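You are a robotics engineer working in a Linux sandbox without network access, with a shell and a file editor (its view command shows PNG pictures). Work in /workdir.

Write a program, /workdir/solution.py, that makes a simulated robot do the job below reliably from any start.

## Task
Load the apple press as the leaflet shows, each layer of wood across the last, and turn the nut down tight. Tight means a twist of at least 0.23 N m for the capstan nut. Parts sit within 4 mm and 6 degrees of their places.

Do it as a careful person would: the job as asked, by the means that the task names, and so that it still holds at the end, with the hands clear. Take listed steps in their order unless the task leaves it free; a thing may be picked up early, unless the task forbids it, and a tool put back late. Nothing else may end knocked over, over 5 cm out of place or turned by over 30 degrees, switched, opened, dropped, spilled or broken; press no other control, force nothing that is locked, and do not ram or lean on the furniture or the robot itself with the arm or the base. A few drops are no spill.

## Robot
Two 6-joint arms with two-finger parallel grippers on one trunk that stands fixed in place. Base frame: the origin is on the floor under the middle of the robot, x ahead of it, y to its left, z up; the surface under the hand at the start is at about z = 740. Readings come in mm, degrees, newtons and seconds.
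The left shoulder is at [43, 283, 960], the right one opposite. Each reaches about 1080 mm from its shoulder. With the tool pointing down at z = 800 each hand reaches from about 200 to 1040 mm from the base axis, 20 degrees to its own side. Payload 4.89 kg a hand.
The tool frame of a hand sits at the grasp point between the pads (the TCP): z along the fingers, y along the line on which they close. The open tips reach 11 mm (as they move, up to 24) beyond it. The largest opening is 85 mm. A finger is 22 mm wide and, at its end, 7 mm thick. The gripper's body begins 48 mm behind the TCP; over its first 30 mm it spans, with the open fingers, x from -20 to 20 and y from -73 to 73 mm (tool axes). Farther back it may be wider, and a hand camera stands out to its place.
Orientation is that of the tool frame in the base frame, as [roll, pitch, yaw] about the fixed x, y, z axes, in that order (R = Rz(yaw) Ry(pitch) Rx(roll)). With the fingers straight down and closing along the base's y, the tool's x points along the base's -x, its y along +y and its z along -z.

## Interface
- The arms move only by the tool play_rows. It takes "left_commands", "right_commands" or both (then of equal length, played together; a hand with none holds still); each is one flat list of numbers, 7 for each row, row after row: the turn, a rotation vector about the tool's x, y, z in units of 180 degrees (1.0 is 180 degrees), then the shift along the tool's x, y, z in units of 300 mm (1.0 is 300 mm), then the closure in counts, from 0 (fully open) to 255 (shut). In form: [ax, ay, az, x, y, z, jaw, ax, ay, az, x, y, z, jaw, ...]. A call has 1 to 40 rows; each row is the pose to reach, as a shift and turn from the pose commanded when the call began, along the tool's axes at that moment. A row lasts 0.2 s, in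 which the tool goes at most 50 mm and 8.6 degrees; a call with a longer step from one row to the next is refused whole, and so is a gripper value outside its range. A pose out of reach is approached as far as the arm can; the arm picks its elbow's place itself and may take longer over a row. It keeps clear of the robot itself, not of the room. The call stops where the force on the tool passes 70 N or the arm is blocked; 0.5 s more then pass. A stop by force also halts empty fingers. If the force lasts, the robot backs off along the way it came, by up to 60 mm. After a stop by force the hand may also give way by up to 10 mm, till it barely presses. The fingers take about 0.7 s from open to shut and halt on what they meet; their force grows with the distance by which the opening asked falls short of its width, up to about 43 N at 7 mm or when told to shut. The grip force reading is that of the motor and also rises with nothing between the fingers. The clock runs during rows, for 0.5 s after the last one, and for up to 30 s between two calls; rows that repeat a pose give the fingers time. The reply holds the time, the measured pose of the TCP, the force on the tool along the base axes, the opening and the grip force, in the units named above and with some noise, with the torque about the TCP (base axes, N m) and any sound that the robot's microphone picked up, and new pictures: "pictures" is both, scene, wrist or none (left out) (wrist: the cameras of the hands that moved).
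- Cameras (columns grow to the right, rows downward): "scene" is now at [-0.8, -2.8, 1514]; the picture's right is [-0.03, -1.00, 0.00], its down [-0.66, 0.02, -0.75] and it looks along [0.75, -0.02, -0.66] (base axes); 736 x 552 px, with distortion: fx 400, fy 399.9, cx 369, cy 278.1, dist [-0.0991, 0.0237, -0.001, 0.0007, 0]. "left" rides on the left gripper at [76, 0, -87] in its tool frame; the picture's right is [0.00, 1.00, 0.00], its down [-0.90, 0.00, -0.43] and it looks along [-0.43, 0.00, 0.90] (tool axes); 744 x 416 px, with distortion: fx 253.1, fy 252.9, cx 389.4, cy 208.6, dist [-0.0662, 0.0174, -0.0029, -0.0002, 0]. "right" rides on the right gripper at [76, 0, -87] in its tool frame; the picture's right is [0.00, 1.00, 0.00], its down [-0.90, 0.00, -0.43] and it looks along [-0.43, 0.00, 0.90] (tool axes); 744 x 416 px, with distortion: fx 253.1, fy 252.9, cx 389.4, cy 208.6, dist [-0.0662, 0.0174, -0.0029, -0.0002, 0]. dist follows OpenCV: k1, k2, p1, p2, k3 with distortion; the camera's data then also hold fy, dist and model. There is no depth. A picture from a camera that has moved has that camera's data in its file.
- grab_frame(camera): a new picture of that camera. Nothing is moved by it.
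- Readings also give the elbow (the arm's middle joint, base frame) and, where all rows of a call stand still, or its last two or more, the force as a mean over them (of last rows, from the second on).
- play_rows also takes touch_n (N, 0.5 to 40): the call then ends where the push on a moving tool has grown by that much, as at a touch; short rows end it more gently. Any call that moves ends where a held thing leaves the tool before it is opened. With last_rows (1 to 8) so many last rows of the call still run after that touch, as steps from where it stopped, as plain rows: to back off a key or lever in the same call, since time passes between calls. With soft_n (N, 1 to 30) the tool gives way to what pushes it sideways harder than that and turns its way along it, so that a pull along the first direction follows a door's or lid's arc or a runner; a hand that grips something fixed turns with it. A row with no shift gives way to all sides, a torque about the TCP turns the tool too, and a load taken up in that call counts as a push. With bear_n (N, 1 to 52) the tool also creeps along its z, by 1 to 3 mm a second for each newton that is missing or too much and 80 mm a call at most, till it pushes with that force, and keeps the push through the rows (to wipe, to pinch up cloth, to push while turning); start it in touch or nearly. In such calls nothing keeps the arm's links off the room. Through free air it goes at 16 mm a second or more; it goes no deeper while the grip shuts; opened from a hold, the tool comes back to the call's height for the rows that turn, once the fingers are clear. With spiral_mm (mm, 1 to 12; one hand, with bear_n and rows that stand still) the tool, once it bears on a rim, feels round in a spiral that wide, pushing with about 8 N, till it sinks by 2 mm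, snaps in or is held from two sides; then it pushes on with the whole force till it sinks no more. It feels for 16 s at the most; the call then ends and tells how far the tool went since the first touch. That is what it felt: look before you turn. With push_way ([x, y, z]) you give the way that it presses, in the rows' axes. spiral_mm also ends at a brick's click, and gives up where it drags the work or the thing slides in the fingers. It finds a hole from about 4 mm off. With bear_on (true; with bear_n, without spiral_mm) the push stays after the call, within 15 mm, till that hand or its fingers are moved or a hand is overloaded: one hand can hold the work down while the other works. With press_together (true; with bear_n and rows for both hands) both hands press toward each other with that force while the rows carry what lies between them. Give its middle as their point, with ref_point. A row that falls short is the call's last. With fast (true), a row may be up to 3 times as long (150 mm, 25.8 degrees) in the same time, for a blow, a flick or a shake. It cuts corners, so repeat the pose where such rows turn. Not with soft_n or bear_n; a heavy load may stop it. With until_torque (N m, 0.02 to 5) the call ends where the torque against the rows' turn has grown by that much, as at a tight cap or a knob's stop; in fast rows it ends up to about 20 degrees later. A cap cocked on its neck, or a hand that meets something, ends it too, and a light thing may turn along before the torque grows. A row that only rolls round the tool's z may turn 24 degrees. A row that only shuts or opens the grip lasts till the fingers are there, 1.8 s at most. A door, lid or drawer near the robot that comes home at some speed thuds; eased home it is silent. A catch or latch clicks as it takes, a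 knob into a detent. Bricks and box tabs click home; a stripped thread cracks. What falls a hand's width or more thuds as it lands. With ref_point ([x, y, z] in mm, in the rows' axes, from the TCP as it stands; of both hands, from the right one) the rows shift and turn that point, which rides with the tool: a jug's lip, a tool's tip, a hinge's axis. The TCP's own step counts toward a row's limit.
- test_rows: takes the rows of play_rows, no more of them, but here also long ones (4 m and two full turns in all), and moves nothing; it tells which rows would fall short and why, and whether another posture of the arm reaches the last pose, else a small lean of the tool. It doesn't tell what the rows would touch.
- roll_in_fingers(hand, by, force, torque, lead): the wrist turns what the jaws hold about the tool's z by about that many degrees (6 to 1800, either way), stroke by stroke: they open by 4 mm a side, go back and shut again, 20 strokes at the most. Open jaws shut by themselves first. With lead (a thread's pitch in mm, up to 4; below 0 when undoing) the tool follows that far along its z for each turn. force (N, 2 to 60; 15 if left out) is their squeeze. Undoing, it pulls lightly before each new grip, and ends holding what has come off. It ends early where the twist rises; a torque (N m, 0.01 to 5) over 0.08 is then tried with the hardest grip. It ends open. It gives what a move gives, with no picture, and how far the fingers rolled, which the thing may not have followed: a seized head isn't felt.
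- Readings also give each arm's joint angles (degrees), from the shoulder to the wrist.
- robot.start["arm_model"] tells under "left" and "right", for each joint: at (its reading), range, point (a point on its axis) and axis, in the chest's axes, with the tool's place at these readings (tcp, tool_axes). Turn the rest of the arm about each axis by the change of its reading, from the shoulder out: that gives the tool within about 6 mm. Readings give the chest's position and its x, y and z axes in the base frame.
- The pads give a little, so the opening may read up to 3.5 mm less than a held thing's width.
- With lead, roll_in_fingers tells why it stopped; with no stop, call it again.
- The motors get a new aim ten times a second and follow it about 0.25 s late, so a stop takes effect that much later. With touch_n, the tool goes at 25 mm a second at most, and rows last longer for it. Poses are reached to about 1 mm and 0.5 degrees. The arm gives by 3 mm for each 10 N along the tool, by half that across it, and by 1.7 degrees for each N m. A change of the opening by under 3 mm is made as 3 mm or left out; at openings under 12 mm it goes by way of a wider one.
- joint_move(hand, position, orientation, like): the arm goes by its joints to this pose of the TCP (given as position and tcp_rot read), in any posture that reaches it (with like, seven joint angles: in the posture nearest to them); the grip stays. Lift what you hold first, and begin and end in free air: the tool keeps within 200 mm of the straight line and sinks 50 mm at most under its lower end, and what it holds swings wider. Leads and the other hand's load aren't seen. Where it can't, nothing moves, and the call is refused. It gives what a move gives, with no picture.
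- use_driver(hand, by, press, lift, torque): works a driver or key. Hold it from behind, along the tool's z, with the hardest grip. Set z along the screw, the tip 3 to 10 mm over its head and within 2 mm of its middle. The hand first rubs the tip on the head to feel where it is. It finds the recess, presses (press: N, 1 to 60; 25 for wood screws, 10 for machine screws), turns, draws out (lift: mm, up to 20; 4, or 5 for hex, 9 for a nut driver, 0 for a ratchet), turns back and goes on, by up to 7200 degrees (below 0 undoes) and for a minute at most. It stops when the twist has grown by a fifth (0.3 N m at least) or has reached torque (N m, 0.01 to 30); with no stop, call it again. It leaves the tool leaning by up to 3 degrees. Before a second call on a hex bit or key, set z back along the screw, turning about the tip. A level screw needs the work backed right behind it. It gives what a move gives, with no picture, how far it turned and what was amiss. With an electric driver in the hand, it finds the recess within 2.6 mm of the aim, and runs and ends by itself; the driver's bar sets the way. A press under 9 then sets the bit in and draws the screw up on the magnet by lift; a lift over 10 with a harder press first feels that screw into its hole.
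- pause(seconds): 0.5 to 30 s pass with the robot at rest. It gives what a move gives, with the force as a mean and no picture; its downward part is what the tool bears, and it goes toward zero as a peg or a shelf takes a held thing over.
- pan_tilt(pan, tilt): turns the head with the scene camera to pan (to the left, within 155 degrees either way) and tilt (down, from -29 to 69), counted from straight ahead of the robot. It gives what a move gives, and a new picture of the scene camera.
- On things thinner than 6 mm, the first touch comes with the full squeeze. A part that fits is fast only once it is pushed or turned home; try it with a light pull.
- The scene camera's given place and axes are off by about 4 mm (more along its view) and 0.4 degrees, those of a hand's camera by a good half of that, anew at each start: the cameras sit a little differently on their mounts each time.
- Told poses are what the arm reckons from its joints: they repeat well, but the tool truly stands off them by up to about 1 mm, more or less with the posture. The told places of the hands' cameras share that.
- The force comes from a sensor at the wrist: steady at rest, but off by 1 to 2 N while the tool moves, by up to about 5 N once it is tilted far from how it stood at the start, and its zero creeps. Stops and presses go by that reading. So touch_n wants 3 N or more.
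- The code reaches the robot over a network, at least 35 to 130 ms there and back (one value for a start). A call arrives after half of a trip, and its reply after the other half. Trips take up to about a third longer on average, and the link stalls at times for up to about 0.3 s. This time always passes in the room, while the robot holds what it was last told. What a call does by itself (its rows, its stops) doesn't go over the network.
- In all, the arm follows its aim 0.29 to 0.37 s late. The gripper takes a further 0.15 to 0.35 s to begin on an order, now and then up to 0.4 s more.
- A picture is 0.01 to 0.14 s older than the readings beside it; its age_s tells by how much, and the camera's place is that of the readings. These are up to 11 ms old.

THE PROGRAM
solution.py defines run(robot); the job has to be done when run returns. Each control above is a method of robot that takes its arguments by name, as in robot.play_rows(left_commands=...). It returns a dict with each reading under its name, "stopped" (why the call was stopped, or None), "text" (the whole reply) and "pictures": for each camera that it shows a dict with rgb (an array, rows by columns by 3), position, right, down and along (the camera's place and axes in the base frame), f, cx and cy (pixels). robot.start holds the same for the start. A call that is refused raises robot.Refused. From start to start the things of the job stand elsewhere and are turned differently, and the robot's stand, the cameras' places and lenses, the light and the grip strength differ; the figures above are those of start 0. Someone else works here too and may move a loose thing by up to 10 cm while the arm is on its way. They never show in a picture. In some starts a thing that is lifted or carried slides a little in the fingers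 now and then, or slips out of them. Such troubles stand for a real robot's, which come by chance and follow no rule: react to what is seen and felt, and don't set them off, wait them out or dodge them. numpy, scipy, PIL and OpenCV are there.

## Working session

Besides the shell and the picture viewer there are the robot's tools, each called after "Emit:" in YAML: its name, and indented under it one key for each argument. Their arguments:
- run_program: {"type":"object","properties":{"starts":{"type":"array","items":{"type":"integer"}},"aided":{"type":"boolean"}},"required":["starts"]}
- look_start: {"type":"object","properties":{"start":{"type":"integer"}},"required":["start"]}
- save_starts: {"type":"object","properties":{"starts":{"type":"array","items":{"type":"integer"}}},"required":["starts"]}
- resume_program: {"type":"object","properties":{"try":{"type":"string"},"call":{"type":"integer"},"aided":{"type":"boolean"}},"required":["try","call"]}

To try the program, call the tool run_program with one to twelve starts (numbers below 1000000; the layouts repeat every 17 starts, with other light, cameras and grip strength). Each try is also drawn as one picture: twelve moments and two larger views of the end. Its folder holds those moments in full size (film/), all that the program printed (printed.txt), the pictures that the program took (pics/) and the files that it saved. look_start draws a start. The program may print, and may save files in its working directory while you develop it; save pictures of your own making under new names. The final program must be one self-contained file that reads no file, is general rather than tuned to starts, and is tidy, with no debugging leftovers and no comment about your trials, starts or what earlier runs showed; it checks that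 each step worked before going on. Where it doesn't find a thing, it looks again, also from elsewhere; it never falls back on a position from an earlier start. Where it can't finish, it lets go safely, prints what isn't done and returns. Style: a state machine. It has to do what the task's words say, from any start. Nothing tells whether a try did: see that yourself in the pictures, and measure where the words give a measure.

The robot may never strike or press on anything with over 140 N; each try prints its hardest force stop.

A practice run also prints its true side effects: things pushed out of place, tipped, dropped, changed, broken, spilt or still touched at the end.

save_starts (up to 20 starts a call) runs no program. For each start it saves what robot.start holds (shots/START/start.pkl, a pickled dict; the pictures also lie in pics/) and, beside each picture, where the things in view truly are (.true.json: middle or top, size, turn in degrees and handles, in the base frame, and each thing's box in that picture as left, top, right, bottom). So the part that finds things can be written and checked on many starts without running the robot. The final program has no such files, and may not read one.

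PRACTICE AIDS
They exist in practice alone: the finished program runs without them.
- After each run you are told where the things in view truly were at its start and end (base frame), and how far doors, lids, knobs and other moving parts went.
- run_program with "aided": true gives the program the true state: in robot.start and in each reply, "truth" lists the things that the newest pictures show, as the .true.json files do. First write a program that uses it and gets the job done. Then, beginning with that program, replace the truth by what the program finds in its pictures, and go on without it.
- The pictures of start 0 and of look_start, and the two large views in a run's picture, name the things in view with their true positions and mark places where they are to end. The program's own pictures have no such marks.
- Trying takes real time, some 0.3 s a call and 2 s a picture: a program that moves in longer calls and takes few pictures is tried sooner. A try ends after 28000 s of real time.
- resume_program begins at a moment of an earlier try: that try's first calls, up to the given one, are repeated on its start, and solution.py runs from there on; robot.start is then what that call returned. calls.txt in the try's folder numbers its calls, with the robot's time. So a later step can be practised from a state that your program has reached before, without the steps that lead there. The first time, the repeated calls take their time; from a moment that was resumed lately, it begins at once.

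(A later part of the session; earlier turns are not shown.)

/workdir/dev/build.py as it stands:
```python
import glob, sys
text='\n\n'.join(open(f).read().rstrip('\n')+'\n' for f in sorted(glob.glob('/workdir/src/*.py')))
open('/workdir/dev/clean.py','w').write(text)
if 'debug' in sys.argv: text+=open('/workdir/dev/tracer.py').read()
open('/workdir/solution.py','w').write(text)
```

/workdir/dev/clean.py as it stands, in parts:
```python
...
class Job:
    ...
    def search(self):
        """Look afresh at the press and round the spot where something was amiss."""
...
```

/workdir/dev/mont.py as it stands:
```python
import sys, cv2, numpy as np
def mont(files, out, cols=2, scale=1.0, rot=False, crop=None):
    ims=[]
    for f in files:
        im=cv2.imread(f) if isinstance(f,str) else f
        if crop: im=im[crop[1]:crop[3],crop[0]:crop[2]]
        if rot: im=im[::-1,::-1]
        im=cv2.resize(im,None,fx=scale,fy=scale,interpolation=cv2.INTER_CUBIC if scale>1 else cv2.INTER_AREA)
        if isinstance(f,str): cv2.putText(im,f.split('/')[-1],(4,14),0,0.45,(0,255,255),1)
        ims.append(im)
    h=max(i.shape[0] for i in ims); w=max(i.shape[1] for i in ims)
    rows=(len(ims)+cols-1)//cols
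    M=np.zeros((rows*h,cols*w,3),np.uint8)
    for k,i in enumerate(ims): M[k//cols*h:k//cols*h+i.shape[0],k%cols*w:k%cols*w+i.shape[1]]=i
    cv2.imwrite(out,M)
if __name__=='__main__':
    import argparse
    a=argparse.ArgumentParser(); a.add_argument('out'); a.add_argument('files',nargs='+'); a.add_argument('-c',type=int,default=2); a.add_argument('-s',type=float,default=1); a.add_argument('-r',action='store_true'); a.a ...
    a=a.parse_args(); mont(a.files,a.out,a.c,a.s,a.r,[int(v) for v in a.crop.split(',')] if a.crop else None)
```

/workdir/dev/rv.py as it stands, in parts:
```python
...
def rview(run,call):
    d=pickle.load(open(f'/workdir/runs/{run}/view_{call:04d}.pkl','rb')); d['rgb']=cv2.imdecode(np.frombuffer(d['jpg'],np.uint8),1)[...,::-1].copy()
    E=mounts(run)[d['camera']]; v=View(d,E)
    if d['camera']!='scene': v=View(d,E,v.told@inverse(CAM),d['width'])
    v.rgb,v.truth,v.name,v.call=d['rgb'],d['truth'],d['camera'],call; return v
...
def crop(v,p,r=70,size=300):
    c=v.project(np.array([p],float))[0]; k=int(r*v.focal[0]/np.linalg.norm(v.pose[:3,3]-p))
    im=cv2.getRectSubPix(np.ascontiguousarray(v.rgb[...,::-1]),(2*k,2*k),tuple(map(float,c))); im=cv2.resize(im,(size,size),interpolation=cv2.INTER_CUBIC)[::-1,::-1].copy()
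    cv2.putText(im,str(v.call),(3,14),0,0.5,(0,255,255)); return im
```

```bash
cd /workdir && cat src/40_search.py; grep -n "#33[0-9]\|#34[0-9]\|#35[0-9]" -A3 runs/026_start57/log.txt | cut -c1-210 | head -90
```

```text
# ---------------------------------------------------------------------------------------------
# Searching the table: the views are flattened into plans, and outlines are slid over them
# ---------------------------------------------------------------------------------------------

AREA = (330, -740), (1130, 740)
WIDE_AREA = (250, -800), (1350, 800)
BEYOND_DOUBT = 0.12


class Plan:
    """What the views show from above, at any height, in a rectangle of the table."""

    def __init__(self, views, low, high, cell=2.0):
        self.views, self.cell = views, cell
        xs, ys = (np.arange(a, b, cell) for a, b in zip(low, high))
        self.cells = np.stack(np.meshgrid(xs, ys, indexing='ij'), -1)
        self.size = [fft.next_fast_len(n + 80) for n in self.cells.shape[:2]]
        self.spectrum = lru_cache(None)(lambda z: fft.fft2(self.mean(z, edge_field), self.size))

    def points(self, z):
        return np.dstack([self.cells, np.full(self.cells.shape[:2], z)])

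    def mean(self, z, measure):
        """A measure of the flattened views, with most weight on those from straight above."""
        points, total, weights = self.points(z), 0, 1e-4
        for view in self.views:
            sight = view.pose[:3, 3] - points
            pixels = view.project(points)
            weight = (ndimage.minimum_filter(view.shows(pixels), 3) * view.focal[0] ** 2
                      * sight[..., 2] ** 6 / (sight ** 2).sum(-1) ** 4)
            total = total + weight * measure(sample(view.image, pixels))
            weights = weights + weight
        return total / weights

    def scores(self, lying):
        """For each cell, how well the outline fits there at its best yaw, and that yaw."""
        shape = lying.shape
        points, tangents = outline(lying, lying.middle + 3000 * Z)
        spots = (points[:, 0] + 1j * points[:, 1]) / self.cell
        ways = -np.exp(2j * np.arctan2(tangents[:, 1], tangents[:, 0]))
        levels = [points[:, 2].mean()] if lying.toppled else np.add(shape.levels, lying.pose[2, 3])
        layers = [(self.spectrum(8 * round(z / 8)),
                   (abs(tangents[:, 2]) < 0.8) & (abs(points[:, 2] - z) < 22)) for z in levels]
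        rows, columns = self.cells.shape[:2]
        best, yaws = np.full((rows, columns), -1.0), np.zeros((rows, columns))
        period = 360 if lying.toppled else shape.period or 1
        for yaw in np.arange(0, period, min(6, 120 * self.cell / shape.radius)):
            rotor, product = np.exp(1j * math.radians(yaw)), 0
            for spectrum, keep in layers:
                at, stencil = np.round(spots[keep] * rotor), np.zeros(self.size, np.complex64)
                index = at.real.astype(int), at.imag.astype(int)
                np.add.at(stencil, index, ways[keep] * rotor ** 2)
                product = product + spectrum * fft.fft2(stencil).conj() / keep.sum()
            score = fft.ifft2(product)[:rows, :columns].real
            yaws[score > best] = yaw
            best = np.maximum(best, score)
        return best, yaws

    def fits(self, lying, spread, known):
        """The thing fitted at each free spot where its outline shows, the clearest first."""
        best, yaws = self.scores(lying)
        size = max(7, round(lying.shape.radius / self.cell / 5))
        peaks = map(tuple, np.argwhere(best == ndimage.maximum_filter(best, size)))
        for cell in sorted(peaks, key=lambda cell: -best[cell])[:300]:
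            guess = Thing(lying.shape, shift(*self.cells[cell]) @ turn(Z, yaws[cell]) @ lying.pose)
            if not any(overlap(guess, thing) for thing in known):
                frame = shift(*guess.middle) @ turn(Z, yaws[cell])
                views = best_views(guess, self.views, 3)
                yield judged(fit(guess, views, known, spread, frame, tries=400), known)

    def find(self, shape, count, known, rests=((shift(z=TABLE), STANDING),), spare=20):
        """Up to count things of the shape that the views bear out, apart from the known ones.

        rests are the ways in which it may lie, each with its spread; they are tried until it is
        found beyond doubt.
        """
        fits, found = [], []
        for pose, spread in rests:
            fits += itertools.islice(self.fits(Thing(shape, pose), spread, known), count + spare)
            found = []
            for thing in sorted(fits, key=lambda thing: -thing.merit):
                if (len(found) < count and is_real(thing)
                        and not any(overlap(thing, other) for other in found + known)):
                    found.append(thing)
            if len(found) == count and found[-1].merit > shape.least + BEYOND_DOUBT:
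                break
        return found


def edge_field(image):
    """For each cell an edge's strength and twice its direction, as a complex number."""
    across, along = np.gradient(np.log(cv2.GaussianBlur(image, (0, 0), 0.7)), axis=(0, 1))
    edge = ((across + 1j * along) ** 2).sum(-1)
    strength = np.sqrt(abs(edge))
    return edge / (strength * (strength + 2 * EDGE_CONTRAST) + 1e-9)


def redness(image):
    return np.log(image[..., 0] * image[..., 2] / image[..., 1] ** 2)


def overlap(a, b):
    """Whether two things claim the same place."""
    if ((a.shape is SLATE) != (b.shape is SLATE) or b.shape is CLOTH
            or np.linalg.norm(a.middle - b.middle) > a.shape.radius + b.shape.radius):
        return False
    upper = a.points[a.points[:, 2] >= a.middle[2]]
    return np.mean(b.distance(upper) < 1) > 0.2 or np.mean(a.distance(b.points) < -2) > 0.15


def judged(thing, known):
    """The thing, matched only by edges that no known thing explains; not at all if it floats."""
    lowest = thing.points[:, 2].min() - TABLE
    if lowest < -8 or lowest > 44 and clearance(thing.points, known, 15).min() > 14:
        return Thing(thing.shape, thing.pose)
    if thing.match < thing.shape.least - 0.1:
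        return thing
    own = []
    for trace in traces_of(thing, thing.views, known, 3):
        keep = np.ones(len(trace.points), bool)
        for other in known:
            if other.shape is not CLOTH and apart(thing.pose, other.pose) < 330:
                theirs = Trace(other, trace.view, (), 0)
                gaps = trace.pixels[:, None] - theirs.pixels
                keep &= ~((abs((gaps * theirs.normals).sum(-1)) < 1.3) & ((gaps ** 2).sum(-1) < 36)
                          & (abs(trace.normals @ theirs.normals.T) > 0.97)).any(1)
        own += list(support(trace.edges(), np.zeros((len(keep), 1)), 1.0)[keep, 0])
    return Thing(thing.shape, thing.pose, sum(own) / (len(own) + 1), thing.views)


def is_real(thing):
    """Whether the match is good enough; a block, whose outline is so plain, must be pale too."""
    if thing.shape is not BLOCK or thing.match <= thing.shape.least:
        return thing.match > thing.shape.least
    top = carry(thing.pose, np.array([(x, y, 22.0) for x in range(-40, 41, 10) for y in (-5, 5)]))
    return np.median([np.median(sample(view.image, view.project(top[None]))[..., 1])
                      / np.median(view.image[view.free > 0, 1])
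                      for view in thing.views]) > 1


def find_pan(views):
    for pan in Plan(views, *AREA, cell=3).find(PAN, 1, []):
        return fit(pan, best_views(pan, views, 8), [], STANDING)
    raise Setback('the pan is not found')


def find_spout(pan, views):
    views = best_views(pan, views, 8)
    fits = [fit(Thing(SPOUT, pan.pose @ turn(Z, yaw)), views, [pan], (0.3, 0.3, 0.3, 0.1, 0.1, 3),
                tries=40) for yaw in range(0, 360, 8)]
    spout = max(fits, key=lambda spout: spout.match)
    if not is_real(spout):
        raise Setback('the spout is not found')
    return Thing(SPOUT, shift(*pan.pose[:3, 3]) @ turn(Z, yaw_of(spout.pose)), spout.match)


def find_rails(slates, views, known):
    """The two low rails that stand near a corner of one slate."""
    guesses = [Thing(RAILS, slate.pose @ turn(Z, yaw) @ shift(70, -90, 10) @ turn(Z, 90))
               for slate in slates for yaw in (0, 180)]
    fits = [fit(guess, best_views(guess, views, 4), known, (1, 1, 0.3, 0.1, 0.1, 0.5))
            for guess in guesses]
    return sorted(fits, key=lambda rails: -rails.match)[:1]


def find_cloth(views, known):
    """The largest red patch that belongs to nothing known."""
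    plan = Plan(views, *WIDE_AREA, cell=6)
    points = plan.points(TABLE + 40)
    red = (plan.mean(TABLE + 40, redness) > 0.45) & (clearance(points, known, 30) >= 30)
    patches, count = ndimage.label(ndimage.binary_closing(red, iterations=round(15 / plan.cell)))
    areas = ndimage.sum_labels(red, patches, range(1, count + 1)) * plan.cell ** 2
    if count == 0 or areas.max() < 3000:
        return []
    patch = plan.cells[patches == np.argmax(areas) + 1]
    return [Thing(CLOTH, shift(*(patch.min(0) + patch.max(0)) / 2, TABLE))]


def find_leaflet(overview, views, known):
    """The leaflet's stand: the guess of which the greatest length of outline is borne out."""
    def length(leaflet):
        traces = traces_of(leaflet, leaflet.views, known, 1)
        return leaflet.match * sum(len(trace.points) for trace in traces)
    plan = Plan([overview], *WIDE_AREA, cell=5)
    guesses = plan.find(LEAFLET, 4, known, [(shift(z=TABLE), (12, 20, 3, 0.3, 0.3, 2))], spare=100)
    fits = [fit(guess, [overview] + best_views(guess, views, 4), known, (6, 6, 0.5, 0.1, 0.1, 1))
            for guess in guesses]
    return sorted(fits, key=length)[-1:]
666:  #330 t675 play 4 {'until_torque': 0.13} r [851.9, -26.4, 958.8] [180.0, 11.9, 129.8] w31.9 F[0.7, -3.5, 1.1] T[0.08, 0.18, 0.0]
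667:  #331 t677 play 3  r [852.2, -25.4, 958.8] [-179.9, 11.9, 129.8] w37.2 F[1.27, -1.28, 0.76] T[0.05, 0.21, -0.04]
668:  #332 t679 play 7  r [848.0, -20.8, 990.1] [-179.9, 11.9, 129.8] w37.2 F[0.9, -0.3, 0.6] T[0.04, 0.13, -0.05]
669-== SCREW at call 332
670:  #333 t684 play 22  r [859.3, -50.4, 992.4] [179.9, 21.9, -78.2] w47.2 F[-1.1, 0.1, -0.7] T[0.04, -0.12, -0.05]
671:  #334 t0 grab  {'camera': 'right'}
672-    fit[follow_press] pan n1 m0.66 moved [1.0, 1.1, -0.0] [855.1, -30.0, 740.0] yaw 0.0 tilt 0.0 | ERR [0.1, -0.0, -0.0] dyaw 0.0 true tilt 0
673-    fit[<genexpr>] nut n1 m0.70 moved [0.4, 0.2, 0.4] [855.5, -29.7, 927.2] yaw -64.4 tilt 0.4 | ERR [0.5, 0.2, -0.8] dyaw -0.4 true tilt 0
674-    fit[<genexpr>] nut n1 m0.48 moved [0.5, 0.1, 0.5] [855.5, -29.7, 927.3] yaw -52.9 tilt 0.8 | ERR [0.6, 0.1, -0.7] dyaw 11.1 true tilt 0
--
678:  #335 t685 play 2  r [860.4, -49.4, 989.5] [179.9, 21.9, -78.3] w47.2 F[-1.4, 0.3, -0.2] T[-0.02, -0.17, -0.06]
679:  #336 t687 play 7 {'touch_n': 5.0} r [858.0, -36.3, 959.7] [179.8, 21.9, -78.7] w47.2 F[-0.8, 0.2, -0.3] T[0.0, -0.09, -0.02]
680:  #337 t689 play 3  r [856.5, -36.6, 959.5] [179.8, 21.9, -78.7] w31.9 F[-4.71, -1.13, -0.13] T[0.0, -0.04, 0.01]
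681:  #338 t694 play 21 {'until_torque': 0.13} r [851.5, -24.6, 958.6] [-179.9, 22.1, 126.3] w31.9 F[-10.6, -12.8, 2.4] T[-0.03, 0.5, -0.17]
682:  #339 t696 play 3  r [851.4, -24.7, 958.6] [-179.9, 22.1, 126.2] w37.2 F[1.75, -0.72, 1.04] T[0.12, 0.25, -0.09]
683:  #340 t698 play 7  r [846.5, -10.8, 988.5] [179.3, 21.9, 126.0] w37.2 F[2.3, -0.7, 0.5] T[0.09, 0.31, -0.1]
684-== SCREW at call 340
685:  #341 t700 play 6  r [845.0, -23.1, 993.7] [180.0, 12.1, 154.4] w47.2 F[0.7, -0.1, 0.3] T[0.03, 0.1, -0.01]
686:  #342 t0 grab  {'camera': 'right'}
687-    fit[follow_press] pan n1 m0.59 moved [-0.8, -1.0, -0.0] [854.3, -30.9, 740.0] yaw 0.0 tilt 0.0 | ERR [-0.8, -1.0, -0.0] dyaw 0.0 true tilt 0
688-    fit[<genexpr>] nut n1 m0.44 moved [-0.2, -0.6, -0.1] [854.1, -31.5, 926.2] yaw 144.4 tilt 0.4 | ERR [-1.0, -1.6, -0.8] dyaw 18.4 true tilt 0
689-    fit[<genexpr>] nut n1 m0.44 moved [-0.2, -0.5, -0.3] [854.1, -31.4, 926.0] yaw 148.2 tilt 0.2 | ERR [-0.9, -1.5, -1.0] dyaw 22.2 true tilt 0
--
693:  #343 t702 play 7  r [844.9, -33.8, 989.8] [180.0, 12.1, -157.7] w47.2 F[0.2, 0.3, 0.3] T[-0.03, 0.04, 0.0]
694:  #344 t704 play 7 {'touch_n': 5.0} r [847.7, -31.8, 974.5] [179.9, 12.0, -157.8] w47.2 F[0.4, -0.7, 1.0] T[0.05, 0.1, 0.02] !! stopped in row 6 (right hand): the force on the tool changed by as much as was
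695-** SETBACK the fingers met something on the way to the nut
696-== RECOVER at call 344
697:  #345 t705 play 3  r [847.7, -31.8, 974.5] [179.9, 12.0, -157.8] w52.4 F[0.46, -0.22, 0.22] T[0.04, 0.04, 0.01]
698:  #346 t708 play 7  r [841.2, -34.3, 1005.2] [179.9, 12.0, -157.8] w52.4 F[0.6, -0.5, -0.3] T[0.07, 0.05, 0.0]
699-== SEARCH at call 346
700:  #347 t711 play 13  r [825.9, -81.7, 999.3] [165.1, -12.0, 140.0] w85.2 F[-0.5, 0.2, -0.6] T[0.02, -0.06, -0.02]
701:  #348 t0 grab  {'camera': 'right'}
702:  #349 t714 play 11  r [803.7, 18.3, 996.5] [165.1, 0.0, 79.8] w85.2 F[0.8, -0.6, 0.4] T[0.08, 0.11, 0.02]
703:  #350 t0 grab  {'camera': 'right'}
704:  #351 t719 play 22  r [830.7, -56.8, 995.8] [-175.5, 0.2, -124.8] w85.2 F[0.3, -0.2, 0.1] T[0.03, 0.05, -0.01]
705:  #352 t722 play 13  r [845.1, -97.7, 996.4] [-165.4, -0.1, -39.7] w85.2 F[0.1, 0.1, -0.1] T[0.0, 0.01, 0.01]
706:  #353 t0 grab  {'camera': 'right'}
707-    fit[follow_press] pan n1 m0.70 moved [-0.4, 0.3, -0.0] [853.9, -30.6, 740.0] yaw 0.0 tilt 0.0 | ERR [-1.2, -0.7, -0.0] dyaw 0.0 true tilt 0
708-    fit[follow_press] pan n1 m0.71 moved [0.8, 1.7, -0.0] [855.1, -29.2, 740.0] yaw 0.0 tilt 0.0 | ERR [0.1, 0.8, -0.0] dyaw 0.0 true tilt 0
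709-    fit[follow_press] pan n1 m0.66 moved [-0.3, 0.7, -0.0] [854.0, -30.2, 740.0] yaw 0.0 tilt 0.0 | ERR [-1.0, -0.2, -0.0] dyaw 0.0 true tilt 0
--
737:  #354 t727 play 18  r [844.1, -32.9, 993.7] [179.9, 12.1, -158.1] w47.2 F[0.5, -0.5, -0.1] T[0.07, 0.05, 0.02]
738:  #355 t0 grab  {'camera': 'right'}
739-    fit[follow_press] pan n1 m0.65 moved [0.3, -0.7, -0.0] [854.6, -30.7, 740.0] yaw 0.0 tilt 0.0 | ERR [-0.4, -0.7, -0.0] dyaw 0.0 true tilt 0
740-    fit[<genexpr>] nut n1 m0.42 moved [0.4, -0.7, -0.1] [855.1, -31.2, 926.0] yaw -169.3 tilt 0.5 | ERR [0.1, -1.4, -1.0] dyaw 65.7 true tilt 0
741-    fit[<genexpr>] nut n1 m0.45 moved [0.3, -0.8, 0.0] [855.0, -31.3, 926.2] yaw -166.5 tilt 0.5 | ERR [-0.1, -1.5, -0.8] dyaw 68.5 true tilt 0
--
745:  #356 t728 play 2  r [845.2, -33.6, 989.5] [179.9, 12.1, -152.5] w47.2 F[0.4, -0.3, 0.1] T[0.04, 0.06, 0.01]
746:  #357 t730 play 7 {'touch_n': 5.0} r [848.4, -32.7, 974.0] [179.9, 12.1, -152.6] w47.2 F[0.2, -0.2, 0.7] T[0.02, 0.07, 0.02] !! stopped in row 6 (right hand): the force on the tool changed by as much as wa
747-** SETBACK the fingers met something on the way to the nut
748-== RECOVER at call 357
749:  #358 t732 play 3  r [848.4, -32.7, 974.0] [179.9, 12.1, -152.6] w52.4 F[0.46, 0.03, 0.03] T[0.04, 0.04, 0.01]
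750:  #359 t734 play 7  r [842.8, -35.6, 1005.7] [179.9, 12.1, -152.6] w52.4 F[0.7, 0.1, -0.6] T[0.0, 0.08, 0.0]
751-== SEARCH at call 359
752-  #360 t737 play 13  r [825.4, -81.4, 999.1] [165.2, -11.8, 140.0] w85.2 F[-0.7, 0.3, -0.5] T[0.01, -0.09, -0.04]
753-  #361 t0 grab  {'camera': 'right'}
```

```bash
cd /workdir && export OMP_NUM_THREADS=1 OPENBLAS_NUM_THREADS=1 && sed -n 684,692p runs/026_start57/log.txt | cut -c1-170; cat > w/t30.py <<'E'
import sys; sys.path.insert(0,'/workdir/dev')
from rv import *
run='026_start57'
p=np.array([855,-30,940.])
ims=[crop(rview(run,c),p,75,400) for c in (334,342,355,348,350,353)]
cv2.imwrite('w/a.png',np.vstack([np.hstack(ims[:3]),np.hstack(ims[3:])]))
print([t for t in rview(run,342).truth if 'nut' in t['name']])
E
python3 w/t30.py; cat dev/snap.py; sed -n 1,80p dev/data.py
```

```text
== SCREW at call 340
  #341 t700 play 6  r [845.0, -23.1, 993.7] [180.0, 12.1, 154.4] w47.2 F[0.7, -0.1, 0.3] T[0.03, 0.1, -0.01]
  #342 t0 grab  {'camera': 'right'}
    fit[follow_press] pan n1 m0.59 moved [-0.8, -1.0, -0.0] [854.3, -30.9, 740.0] yaw 0.0 tilt 0.0 | ERR [-0.8, -1.0, -0.0] dyaw 0.0 true tilt 0
    fit[<genexpr>] nut n1 m0.44 moved [-0.2, -0.6, -0.1] [854.1, -31.5, 926.2] yaw 144.4 tilt 0.4 | ERR [-1.0, -1.6, -0.8] dyaw 18.4 true tilt 0
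    fit[<genexpr>] nut n1 m0.44 moved [-0.2, -0.5, -0.3] [854.1, -31.4, 926.0] yaw 148.2 tilt 0.2 | ERR [-0.9, -1.5, -1.0] dyaw 22.2 true tilt 0
    fit[<genexpr>] nut n1 m0.43 moved [-0.4, -0.4, -0.1] [854.0, -31.3, 926.2] yaw 166.6 tilt 0.4 | ERR [-1.1, -1.4, -0.8] dyaw 40.6 true tilt 0
    fit[<genexpr>] nut n1 m0.46 moved [-0.3, -0.5, -0.2] [854.1, -31.4, 926.1] yaw -172.6 tilt 0.3 | ERR [-1.0, -1.4, -0.9] dyaw 61.4 true tilt 0
    fit[<genexpr>] nut n1 m0.46 moved [-0.3, -0.4, -0.1] [854.2, -31.2, 926.2] yaw -171.9 tilt 0.8 | ERR [-1.0, -1.3, -0.8] dyaw 62.1 true tilt 0
[{'name': 'capstan nut', 'centre': [855.0, -30.0, 942.0], 'size': [92.0, 30.0, 30.0], 'yaw': 126.0, 'tilt': 0, 'foot_top_z': [927.0, 957.0]}]
import sys, os, glob, pickle
sys.path.insert(0,'/workdir/dev')
from data import *
import clean, types
def load_state(path, k=0):
    """Job restored from a tracer snapshot (offline, no robot)."""
    shapes={v.name:v for v in vars(clean).values() if isinstance(v,Shape)}
    robot=FakeRobot(k)
    class U(pickle.Unpickler):
        def persistent_load(s,key):
            return {'shape':lambda:shapes[key[1]],'view':lambda:None,'place':lambda:PLACES[key[1]],'robot':lambda:robot,'state':lambda:key[1]}[key[0]]()
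    fields,state=U(open(path,'rb')).load(); seen={}
    def conv(o):
        if id(o) in seen: return seen[id(o)]
        if hasattr(o,'_cls'):
            new=seen[id(o)]=object.__new__(getattr(clean,o._cls))
            if o._cls=='Arm': vars(new).update(vars(Arm(robot,o.side)))
            for kk,v in vars(o).items():
                if kk!='_cls': setattr(new,kk,[] if kk=='views' else conv(v))
            return new
        if isinstance(o,list): return [conv(x) for x in o]
        if isinstance(o,tuple): return tuple(conv(x) for x in o)
        if isinstance(o,dict): return {kk:conv(x) for kk,x in o.items()}
        return o
    job=Job(robot); vars(job).update(conv(fields)); return job
def run_view(run, call, job, w=85):
    """The picture taken by that call."""
    import re
    log=open(f'/workdir/runs/{run}/log.txt').read()
    calls=[(int(m.group(1)),m.group(2)) for m in re.finditer(r"#(\d+) t\d+ grab  \{'camera': '(\w+)'",log)]
    fs=[f for f in sorted(glob.glob(f'/workdir/runs/{run}/pics/*.png')) if not os.path.basename(f).startswith('000') and 'scene' not in f]
    i=[c for c,_ in calls].index(call); side=calls[i][1]
    assert side in fs[i]
    return view(fs[i], [a for a in job.arms if a.side==side][0].error, w)
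import json, glob, numpy as np, cv2, os, sys
sys.path.insert(0,'/workdir'); sys.path.insert(0,'/workdir/dev')
def pic(stem):
    stem=stem.replace('.png','').replace('.json','')
    d=json.load(open(stem+'.json')); d['rgb']=cv2.imread(stem+'.png')[...,::-1].copy(); return d
def survey_dir(k): return '/workdir/runs/%s_start%d/pics/'%('008' if k<12 else '009',k)
def truth(k):
    out=[]
    for f in sorted(glob.glob('/workdir/shots/%d/pics/*.true.json'%k)):
        for t in json.load(open(f))['things']:
            if not any(o['name']==t['name'] and o['centre']==t['centre'] for o in out): out.append(t)
    return out
import pickle
import clean as S
from clean import *
NAMES={'apple press pan':'PAN','slatted cage':'CAGE','pomace bag':'BAG','half-moon board':'BOARD','press block':'BLOCK','cross beam':'BEAM','iron washer':'WASHER','capstan nut':'NUT','block board':'SLATE','cage board':'SLATE','apple press leaflet':'LEAFLET'}
def true_thing(t):
    sh=getattr(S,NAMES[t['name']]); c=np.array(t['centre'],float); yaw=t['yaw']
    if sh is S.PAN: yaw-=135
    if sh is S.BLOCK: yaw+=90
    if sh is S.LEAFLET: yaw-=90
    P=shift(*c)@turn(Z,yaw)@shift(0,-31.5 if sh is S.BOARD else 0,-t['size'][2]/2)
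    th=Thing(sh,P); th.tilt=t['tilt']; th.raw=t; return th
def true_things(k): return [true_thing(t) for t in truth(k) if t['name'] in NAMES]
CAM=shift(75.6,0,-86.7); CAM[:3,:3]=np.array([[0,1,0],[-0.9028,0,-0.43],[-0.43,0,0.9028]]).T
def view(stem,mount=None,w=85):
    d=pic(stem); mount=np.zeros(9) if mount is None else mount
    if 'scene' in stem: v=View(d,mount)
    else:
        t=View(d,mount).told; v=View(d,mount,t@inverse(CAM),w)
    v.name=stem; v.rgb=d['rgb']; return v
def survey(k,mounts=None):
    mounts=mounts or {h:np.zeros(9) for h in('left','right','scene')}
    V=[]
    for f in sorted(glob.glob(survey_dir(k)+'*.png')):
        b=os.path.basename(f)
        if b.startswith('000'): continue
        h=b[4:-4]; V.append(view(f,mounts[h],30 if b.startswith('012') else 85)); V[-1].hand=h
    return V,mounts
def overlay(v,things,others=(),scale=3,pad=25,crop=True,rot=True,mask=False,size=None):
    tr=[Trace(t,v,[o for o in others if o is not t],3) for t in things]
    px=np.vstack([t.pixels for t in tr])
    if len(px)==0: return np.zeros((10,10,3),np.uint8)
    lo=np.maximum(px.min(0)-pad,0).astype(int) if crop else np.zeros(2,int); hi=np.minimum(px.max(0)+pad,v.rgb.shape[1::-1]).astype(int) if crop else np.array(v.rgb.shape[1::-1])
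    if size: scale=size/max(hi-lo)
    im=v.rgb[...,::-1].copy()
    if mask: im[v.free==0]=im[v.free==0]//2+np.array([90,40,0],np.uint8)
    im=cv2.resize(im[lo[1]:hi[1],lo[0]:hi[0]],None,fx=scale,fy=scale,interpolation=cv2.INTER_CUBIC)
    for p in px: cv2.circle(im,tuple(np.round(((p-lo+0.5)*scale-0.5)*8).astype(int)),8,(0,255,0),-1,cv2.LINE_AA,3)
    return np.ascontiguousarray(im[::-1,::-1]) if rot and 'scene' not in getattr(v,'name','') else im
from mont import mont
def true_mounts(k):
    M=pickle.load(open('/workdir/dev/mounts2_0.5.pkl','rb')); f=np.r_[np.ones(6),-np.ones(3)]; return {'left':M[k,'left']*f,'right':M[k,'right']*f,'scene':np.zeros(9)}
def tensor(v):
    gx=cv2.Sobel(v.image/100,cv2.CV_32F,1,0,ksize=1)/2; gy=cv2.Sobel(v.image/100,cv2.CV_32F,0,1,ksize=1)/2
    return np.dstack([(gx*gx-gy*gy).sum(-1),2*(gx*gy).sum(-1)])
class FakeRobot:
    class Refused(Exception): pass
    def __init__(s,k): s.start=pickle.load(open('/workdir/shots/%d/start.pkl'%k,'rb'))
SHAPES={v.name:v for v in vars(S).values() if isinstance(v,Shape)}
def world(k): return [Thing(SHAPES[n],p,m) for n,p,m in pickle.load(open('/workdir/dev/world%d.pkl'%k,'rb'))]
```

View /workdir/w/a.png

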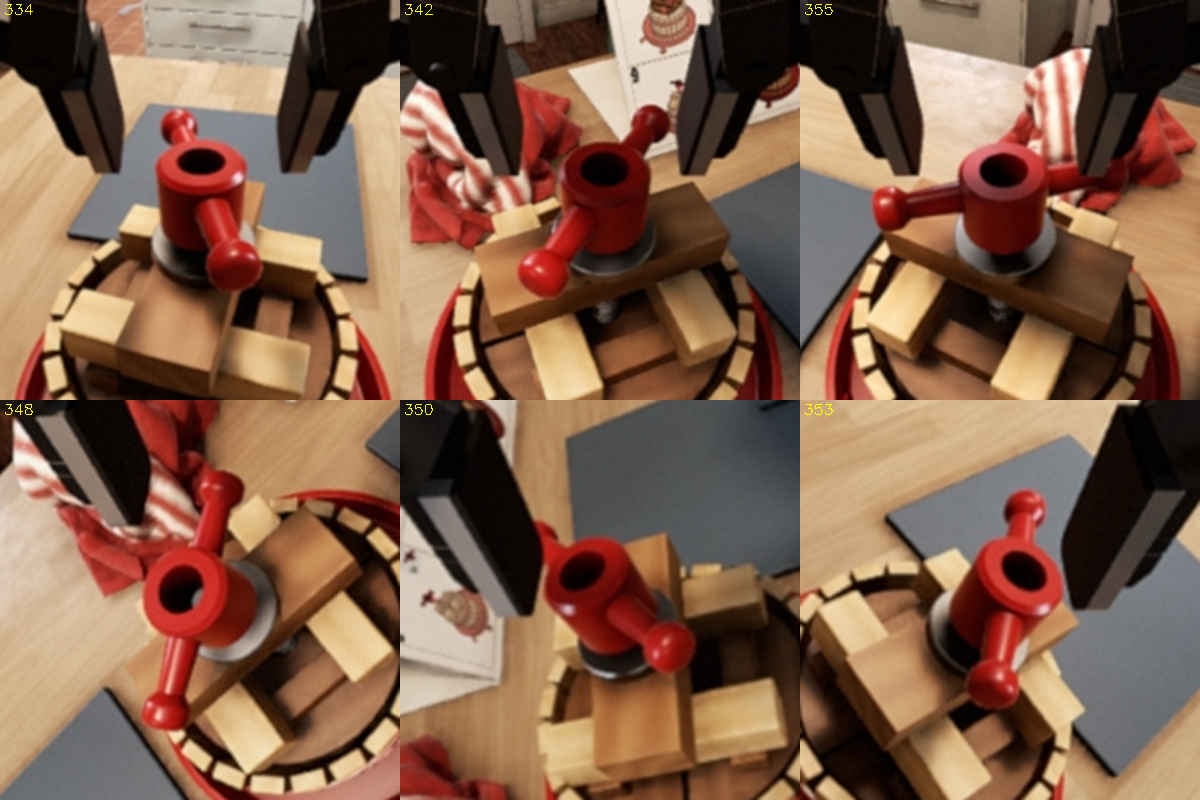

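```bash
cd /workdir && python3 - <<'E'
import re,glob,numpy as np
best=[]
for f in sorted(glob.glob('runs/02[3-6]*/log.txt')):
    cur=[]
    for l in open(f):
        m=re.search(r'fit\[<genexpr>\] nut n\d m([\d.]+).*dyaw ([-\d.]+)',l)
        if m: cur.append((float(m.group(1)),float(m.group(2))))
        elif cur:
            b=max(cur); wrong=[c[0] for c in cur if abs(c[1])>15]
            best.append((b[0],b[1],max(wrong,default=0),f[5:17])); cur=[]
a=np.array([b[:3] for b in best]); print(len(a))
ok=abs(a[:,1])<8
print('right',np.percentile(a[ok,0],[0,1,5,50]), 'wrong', np.percentile(a[:,2],[50,95,99,100]))
print([b for b in best if abs(b[1])>=8 or b[0]<0.55])
E
sed -n '/#16[0-9] /,/#184 /p' runs/026_start60/log.txt | cut -c1-190 | head -70
```

```text
183
right [0.64   0.6579 0.66   0.72  ] wrong [0.5  0.57 0.59 0.61]
[(0.46, 62.1, 0.46, '026_start57/'), (0.45, 68.5, 0.45, '026_start57/'), (0.43, -59.1, 0.43, '026_start57/')]
  #160 t363 play 3  r [828.8, -311.2, 784.9] [180.0, 12.1, 179.6] w22.1 F[0.17, -0.13, 1.37] T[0.04, 0.02, 0.02]
  #161 t365 play 7 {'touch_n': 15} r [828.7, -311.2, 819.8] [180.0, 12.1, 179.6] w22.1 F[0.3, -0.4, -0.2] T[0.04, 0.02, -0.01]
== CARRY at call 161
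  #162 t370 play 20  r [654.2, -145.0, 1002.9] [-179.8, 12.1, 78.1] w22.1 F[0.9, 0.0, 0.1] T[0.01, 0.1, -0.02]
  #163 t0 grab  {'camera': 'right'}
    fit[measure_load] block n1 m0.22 moved [-1.9, 0.3, 0.2] [644.4, -173.8, 968.4] yaw -104.7 tilt 0.6 | ERR [-9.5, -26.8, 2.4] dyaw -2.7 true tilt 1
    fit[measure_load] block n1 m0.31 moved [-0.2, -1.3, 7.8] [645.9, -176.8, 976.0] yaw -101.6 tilt 7.4 | ERR [-7.8, -28.4, 9.9] dyaw 0.4 true tilt 1
    fit[measure_load] block n1 m0.31 moved [-2.6, 5.8, 4.0] [643.1, -167.7, 972.1] yaw -107.8 tilt 5.1 | ERR [-10.2, -21.3, 6.1] dyaw -5.8 true tilt 1
    fit[measure_load] block n1 m0.43 moved [2.1, 0.1, -1.1] [645.3, -173.4, 967.2] yaw -102.2 tilt 7.6 | ERR [-7.2, -26.6, 1.1] dyaw -0.2 true tilt 1
    fit[measure_load] block n1 m0.39 moved [-0.1, -0.3, 5.8] [649.3, -176.0, 974.2] yaw -102.1 tilt 9.5 | ERR [-6.0, -27.8, 8.0] dyaw -0.1 true tilt 1
    fit[measure_load] block n1 m0.21 moved [-0.4, 0.5, -1.7] [639.8, -172.5, 967.2] yaw -105.9 tilt 15.0 | ERR [-11.4, -25.9, 0.8] dyaw -3.9 true tilt 1
    fit[measure_load] block n1 m0.35 moved [-1.4, 0.4, 1.5] [650.5, -174.7, 970.4] yaw -101.8 tilt 11.8 | ERR [-5.7, -27.4, 4.2] dyaw 0.2 true tilt 1
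    fit[measure_load] block n1 m0.14 moved [-3.8, 2.0, 2.2] [632.9, -170.3, 972.4] yaw -104.0 tilt 26.2 | ERR [-16.3, -24.1, 5.3] dyaw -2.0 true tilt 1
    fit[measure_load] block n1 m0.15 moved [-8.0, 1.0, 0.4] [647.1, -175.2, 970.4] yaw -106.9 tilt 21.1 | ERR [-10.7, -27.1, 3.6] dyaw -4.9 true tilt 1
    fit[measure_load] block n1 m0.23 moved [3.0, -1.9, 2.8] [637.2, -173.5, 974.3] yaw -98.4 tilt 32.0 | ERR [-11.0, -27.6, 6.6] dyaw 3.6 true tilt 1
    fit[measure_load] block n1 m0.29 moved [-0.4, -0.2, 5.6] [658.0, -176.9, 977.3] yaw -101.1 tilt 31.3 | ERR [-1.6, -28.6, 9.7] dyaw 0.9 true tilt 1
** SETBACK the block is not seen in the fingers
== RECOVER at call 163
  #164 t371 play 3  r [654.1, -144.8, 1002.9] [-179.9, 12.1, 78.1] w22.1 F[0.74, -0.15, 0.2] T[0.07, 0.09, -0.02]
== CARRY at call 164
  #165 t372 play 2  r [654.4, -143.6, 1002.7] [-179.9, 12.1, 78.1] w22.1 F[0.5, -0.5, 0.2] T[0.1, 0.05, -0.01]
  #166 t0 grab  {'camera': 'right'}
    fit[measure_load] block n1 m0.25 moved [-0.4, 0.1, 0.2] [646.2, -172.6, 968.1] yaw -101.9 tilt 0.7 | ERR [-7.7, -26.6, 2.1] dyaw 0.1 true tilt 1
    fit[measure_load] block n1 m0.26 moved [-0.3, 0.4, 1.4] [646.3, -172.0, 969.3] yaw -101.9 tilt 1.3 | ERR [-7.6, -26.3, 3.3] dyaw 0.1 true tilt 1
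    fit[measure_load] block n1 m0.34 moved [-0.4, 5.5, 4.9] [645.7, -166.6, 972.9] yaw -105.3 tilt 4.3 | ERR [-7.7, -21.2, 6.8] dyaw -3.3 true tilt 1
    fit[measure_load] block n1 m0.43 moved [1.8, -0.5, -1.4] [645.4, -172.7, 966.7] yaw -102.0 tilt 7.4 | ERR [-7.2, -26.8, 0.6] dyaw 0.0 true tilt 1
    fit[measure_load] block n1 m0.39 moved [-0.5, -0.9, 6.2] [649.3, -175.0, 974.4] yaw -102.1 tilt 9.5 | ERR [-6.1, -27.9, 8.2] dyaw -0.1 true tilt 1
    fit[measure_load] block n1 m0.27 moved [-0.5, 0.1, -1.1] [640.4, -171.5, 967.5] yaw -106.1 tilt 13.1 | ERR [-11.1, -25.9, 1.2] dyaw -4.1 true tilt 1
    fit[measure_load] block n1 m0.36 moved [-1.4, -1.0, 5.7] [650.9, -176.0, 974.5] yaw -101.3 tilt 14.8 | ERR [-5.4, -28.4, 8.1] dyaw 0.7 true tilt 1
    fit[measure_load] block n1 m0.12 moved [-1.5, 0.1, 1.9] [635.7, -170.5, 971.8] yaw -102.1 tilt 25.0 | ERR [-13.7, -25.6, 4.8] dyaw -0.1 true tilt 1
    fit[measure_load] block n1 m0.31 moved [0.1, -0.7, 3.4] [656.2, -175.5, 973.5] yaw -102.6 tilt 24.9 | ERR [-2.3, -28.4, 6.5] dyaw -0.6 true tilt 1
    fit[measure_load] block n1 m0.25 moved [2.3, -1.6, 4.7] [636.6, -172.7, 976.1] yaw -100.5 tilt 32.4 | ERR [-11.5, -26.9, 8.4] dyaw 1.5 true tilt 1
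    fit[measure_load] block n1 m0.32 moved [-0.3, -1.2, 8.0] [658.3, -176.9, 979.6] yaw -101.0 tilt 32.2 | ERR [-1.3, -29.2, 11.9] dyaw 1.0 true tilt 1
** SETBACK the block is not seen in the fingers
== RECOVER at call 166
  #167 t374 play 3  r [654.4, -143.6, 1002.7] [-179.9, 12.1, 78.1] w22.1 F[0.5, -0.43, 0.41] T[0.08, 0.03, -0.01]
== SET_ASIDE at call 167
  #168 t380 play 22  r [698.4, -8.0, 1010.1] [-179.9, 12.3, -123.8] w22.1 F[0.3, 0.1, 0.0] T[-0.04, 0.01, 0.01]
  #169 t384 play 16  r [714.0, 46.8, 837.2] [179.7, 12.1, -60.7] w22.1 F[0.0, 1.2, 0.4] T[-0.19, -0.02, 0.02]
  #170 t388 play 31 {'touch_n': 5.0} r [714.5, 46.9, 790.2] [179.7, 12.1, -60.7] w22.1 F[-0.2, 1.0, 1.7] T[-0.18, -0.05, 0.02] !! stopped in row 21 (right hand): the force on the tool change
  #171 t390 play 3  r [714.5, 46.8, 790.2] [179.7, 12.1, -60.7] w26.9 F[0.06, 0.94, 1.02] T[-0.16, -0.04, 0.01]
  #172 t392 play 7  r [718.1, 41.2, 821.5] [179.7, 12.1, -60.7] w26.9 F[0.1, 0.8, 0.0] T[-0.12, 0.0, 0.01]
  #173 t394 play 6  r [717.3, 41.2, 890.6] [179.7, 12.1, -60.7] w26.9 F[0.2, 1.1, -0.3] T[-0.14, 0.01, 0.02]
== SEARCH at call 173
  #174 t396 play 5  r [704.5, 38.5, 1001.9] [-179.7, 0.0, -80.0] w85.1 F[0.0, 0.1, 0.4] T[0.0, -0.02, 0.0]
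  #175 t0 grab  {'camera': 'right'}
  #176 t400 play 17  r [402.4, -562.8, 1149.5] [-180.0, -0.1, -179.8] w85.1 F[0.2, 1.1, -0.2] T[-0.16, 0.03, -0.01]
  #177 t404 play 14  l [679.1, 108.4, 1002.6] [179.9, -0.1, 120.1] w85.1 F[-0.3, 0.2, 0.5] T[-0.01, -0.03, 0.0]
  #178 t0 grab  {'camera': 'left'}
  #179 t407 play 12  l [724.6, 99.8, 1002.4] [-179.8, 0.0, 39.8] w85.1 F[0.6, -0.6, 0.4] T[0.1, 0.1, 0.0]
  #180 t0 grab  {'camera': 'left'}
  #181 t412 play 19  l [398.9, 560.3, 1147.5] [-179.7, 0.2, -179.9] w85.1 F[-0.4, -0.7, 0.8] T[0.13, -0.04, 0.0]
  #182 t415 play 14  r [704.5, -115.1, 996.5] [179.9, -12.0, -120.0] w85.1 F[0.3, -0.1, 0.5] T[0.03, 0.01, 0.0]
  #183 t0 grab  {'camera': 'right'}
    fit[follow_press] pan n1 m0.72 moved [0.2, 0.1, 0.0] [691.6, -131.9, 740.0] yaw 0.3 tilt 0.0 | ERR [-0.4, 1.1, 0.0] dyaw 0.0 true tilt 0
    fit[follow_press] pan n1 m0.71 moved [0.2, -0.6, -0.0] [691.6, -132.6, 740.0] yaw 0.3 tilt 0.0 | ERR [-0.4, 0.4, 0.0] dyaw 0.0 true tilt 0
    fit[follow_press] pan n1 m0.82 moved [0.0, 0.1, -0.0] [691.4, -131.9, 740.0] yaw 0.3 tilt 0.0 | ERR [-0.6, 1.1, 0.0] dyaw 0.0 true tilt 0
    fit[refit] beam n3 m0.79 moved [0.3, -1.1, -0.6] [757.8, -339.0, 750.2] yaw 106.2 tilt 0.7 | ERR [-0.3, 0.0, 0.2] dyaw 0.2 true tilt 0
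    fit[refit] block n2 m0.78 moved [0.3, -1.5, -1.0] [912.1, -377.1, 750.1] yaw 156.4 tilt 1.7 | ERR [0.1, -0.8, 0.1] dyaw 0.4 true tilt 0
    fit[refit] washer n1 m0.29 moved [-0.3, 0.1, -1.0] [746.7, -486.7, 749.1] yaw 0.3 tilt 7.2 | ERR [-0.6, 0.7, -0.4] dyaw 0.0 true tilt 0
    fit[refit] block n3 m0.51 moved [0.6, 0.7, 0.8] [698.1, 77.7, 750.8] yaw 119.1 tilt 2.4 | ERR [-15.4, 28.7, 0.8] dyaw 0.1 true tilt 0
    fit[refit] cage n3 m0.77 moved [-0.3, -0.5, 0.2] [691.5, -132.5, 780.1] yaw -77.1 tilt 0.1 | ERR [-0.5, 0.6, 0.6] dyaw 0.0 true tilt 0
    fit[refit] half-moon board n3 m0.59 moved [-0.6, -0.4, 0.7] [691.8, -130.7, 846.6] yaw -10.8 tilt 0.0 | ERR [-1.3, 1.2, 0.6] dyaw 0.2 true tilt 0
    fit[refit] half-moon board n2 m0.72 moved [-0.4, -0.3, 0.1] [690.7, -134.1, 846.1] yaw 167.7 tilt 0.6 | ERR [-1.1, 1.2, 0.2] dyaw -0.3 true tilt 0
   mounts [[-2.75, -0.98, -2.9, 0.02, 0.18, 0.06, 0.27, 0.04, 0.06], [1.72, -2.62, 2.22, -0.16, -0.53, -0.13, -1.3, 2.4, 0.3]]
   have pan m0.78 [691.6, -132.2, 740.0] yaw 0.3 tilt 0.0 | ERR [-0.5, 0.9, 0.0] dyaw 0.0 true tilt 0
   have spout m0.73 [691.6, -132.2, 740.0] yaw -146.7 tilt 0.0
   have bag m0.00 [690.3, -131.2, 779.5] yaw -71.4 tilt 0.1 | ERR [0.3, 3.8, 0.0] dyaw 0.0 true tilt 0
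   have bag m0.00 [691.6, -130.6, 812.5] yaw -71.8 tilt 0.2 | ERR [-0.5, 1.5, -0.0] dyaw 0.0 true tilt 0
   have cage m0.00 [691.7, -131.9, 779.9] yaw -77.0 tilt 0.2 | ERR [-0.2, 1.1, 0.4] dyaw 0.0 true tilt 0
```

```bash
cd /workdir && python3 - <<'E'
import re,glob,numpy as np,collections
D=collections.defaultdict(list)
for f in sorted(glob.glob('runs/02[0-6]*/log.txt')):
    cur=[]
    for l in open(f):
        m=re.search(r'fit\[measure_load\] (.*) n\d m([\d.]+).*ERR (\[.*?\])',l)
        if m: cur.append((float(m.group(2)),np.linalg.norm(eval(m.group(3))),m.group(1)))
        elif cur:
            b=max(cur); D[b[2]].append((b[0],b[1],cur[0][1])); cur=[]
for k,a in D.items():
    a=np.array(a); ok=a[:,1]<4
    print(k,len(a),'right',np.percentile(a[ok,0],[0,5,25,50]).round(2),'wrong',a[~ok].round(2).tolist()[:8])
E
grep -n "def \|mode" dev/tracer.py | head -40; ls runs/026_start60 | tr '\n' ' ' | cut -c1-1200
```

```text
bag 86 right [0.56 0.57 0.6  0.62] wrong []
cage 41 right [0.6  0.64 0.68 0.71] wrong []
half-moon board 81 right [0.56 0.6  0.65 0.68] wrong []
block 86 right [0.59 0.63 0.72 0.77] wrong [[0.77, 4.97, 0.57], [0.67, 7.06, 1.62], [0.65, 4.54, 2.32], [0.43, 27.58, 28.54], [0.43, 27.76, 27.77]]
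beam 40 right [0.6  0.68 0.73 0.74] wrong []
washer 41 right [0.58 0.58 0.63 0.67] wrong []
nut 45 right [0.6  0.62 0.66 0.69] wrong []
7:def say(*a): print(*a, file=_log)
8:def _r(v, n=1): return np.round(np.asarray(v, float), n).tolist()
9:def _pose(p): return f'{_r(p[:3, 3])} yaw {yaw_of(p):.1f} tilt {tilt_of(p):.1f}'
12:def _vs(thing):
20:_MODE = open('/workdir/dev/mode.txt').read().split()
22:def _dropping(f, kw):
36:    def __init__(s, robot): s._r = robot; s.start = robot.start; s.Refused = robot.Refused
37:    def __getattr__(s, name):
39:        def call(**kw):
46:                _d = {k: (np.asarray(v).tolist() if k != 'model' else v) for k, v in _pic.items() if k != 'rgb'}
64:def fit(thing, views, others, spread, *a, **k):
73:    def persistent_id(s, o):
81:    def reducer_override(s, o):
88:def _snapshot(job, state):
91:def _restore(path, robot):
93:        def persistent_load(s, k):
97:    def conv(o):
109:def _wrap(state):
111:    def method(self):
134:def run(robot):
calls.txt film film.png log.txt pics printed.txt solution.py state_0000_SURVEY.pkl state_0034_APPROACH.pkl state_0034_CHOOSE.pkl state_0041_CARRY.pkl state_0054_CHECK.pkl state_0056_APPROACH.pkl state_0056_CHOOSE.pkl state_0064_CARRY.pkl state_0077_CHECK.pkl state_0079_CHOOSE.pkl state_0085_CHECK.pkl state_0087_APPROACH.pkl state_0087_CHOOSE.pkl state_0094_CARRY.pkl state_0107_CHECK.pkl state_0109_APPROACH.pkl state_0109_CHOOSE.pkl state_0116_CARRY.pkl state_0129_CHECK.pkl state_0131_APPROACH.pkl state_0131_CHOOSE.pkl state_0139_CARRY.pkl state_0152_CHECK.pkl state_0154_APPROACH.pkl state_0154_CHOOSE.pkl state_0161_CARRY.pkl state_0163_RECOVER.pkl state_0164_CARRY.pkl state_0166_RECOVER.pkl state_0167_SET_ASIDE.pkl state_0173_SEARCH.pkl state_0183_CHOOSE.pkl state_0183_RECOVER.pkl state_0183_SURVEY.pkl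 state_0216_APPROACH.pkl state_0216_CHOOSE.pkl state_0223_CARRY.pkl state_0236_CHECK.pkl state_0238_APPROACH.pkl state_0238_CHOOSE.pkl state_0246_CARRY.pkl state_0259_CHECK.pkl state_0261_APPROACH.pkl state_0261_CHOOSE.pkl state_0269_CARRY.pkl state_0282_CHECK.pkl state_0284_APPROACH.pkl state_0284_CHOOSE.pkl state_0293_CARRY.pkl state_0305_CHECK.pkl state_0307_APPROACH.pkl state_0307
```

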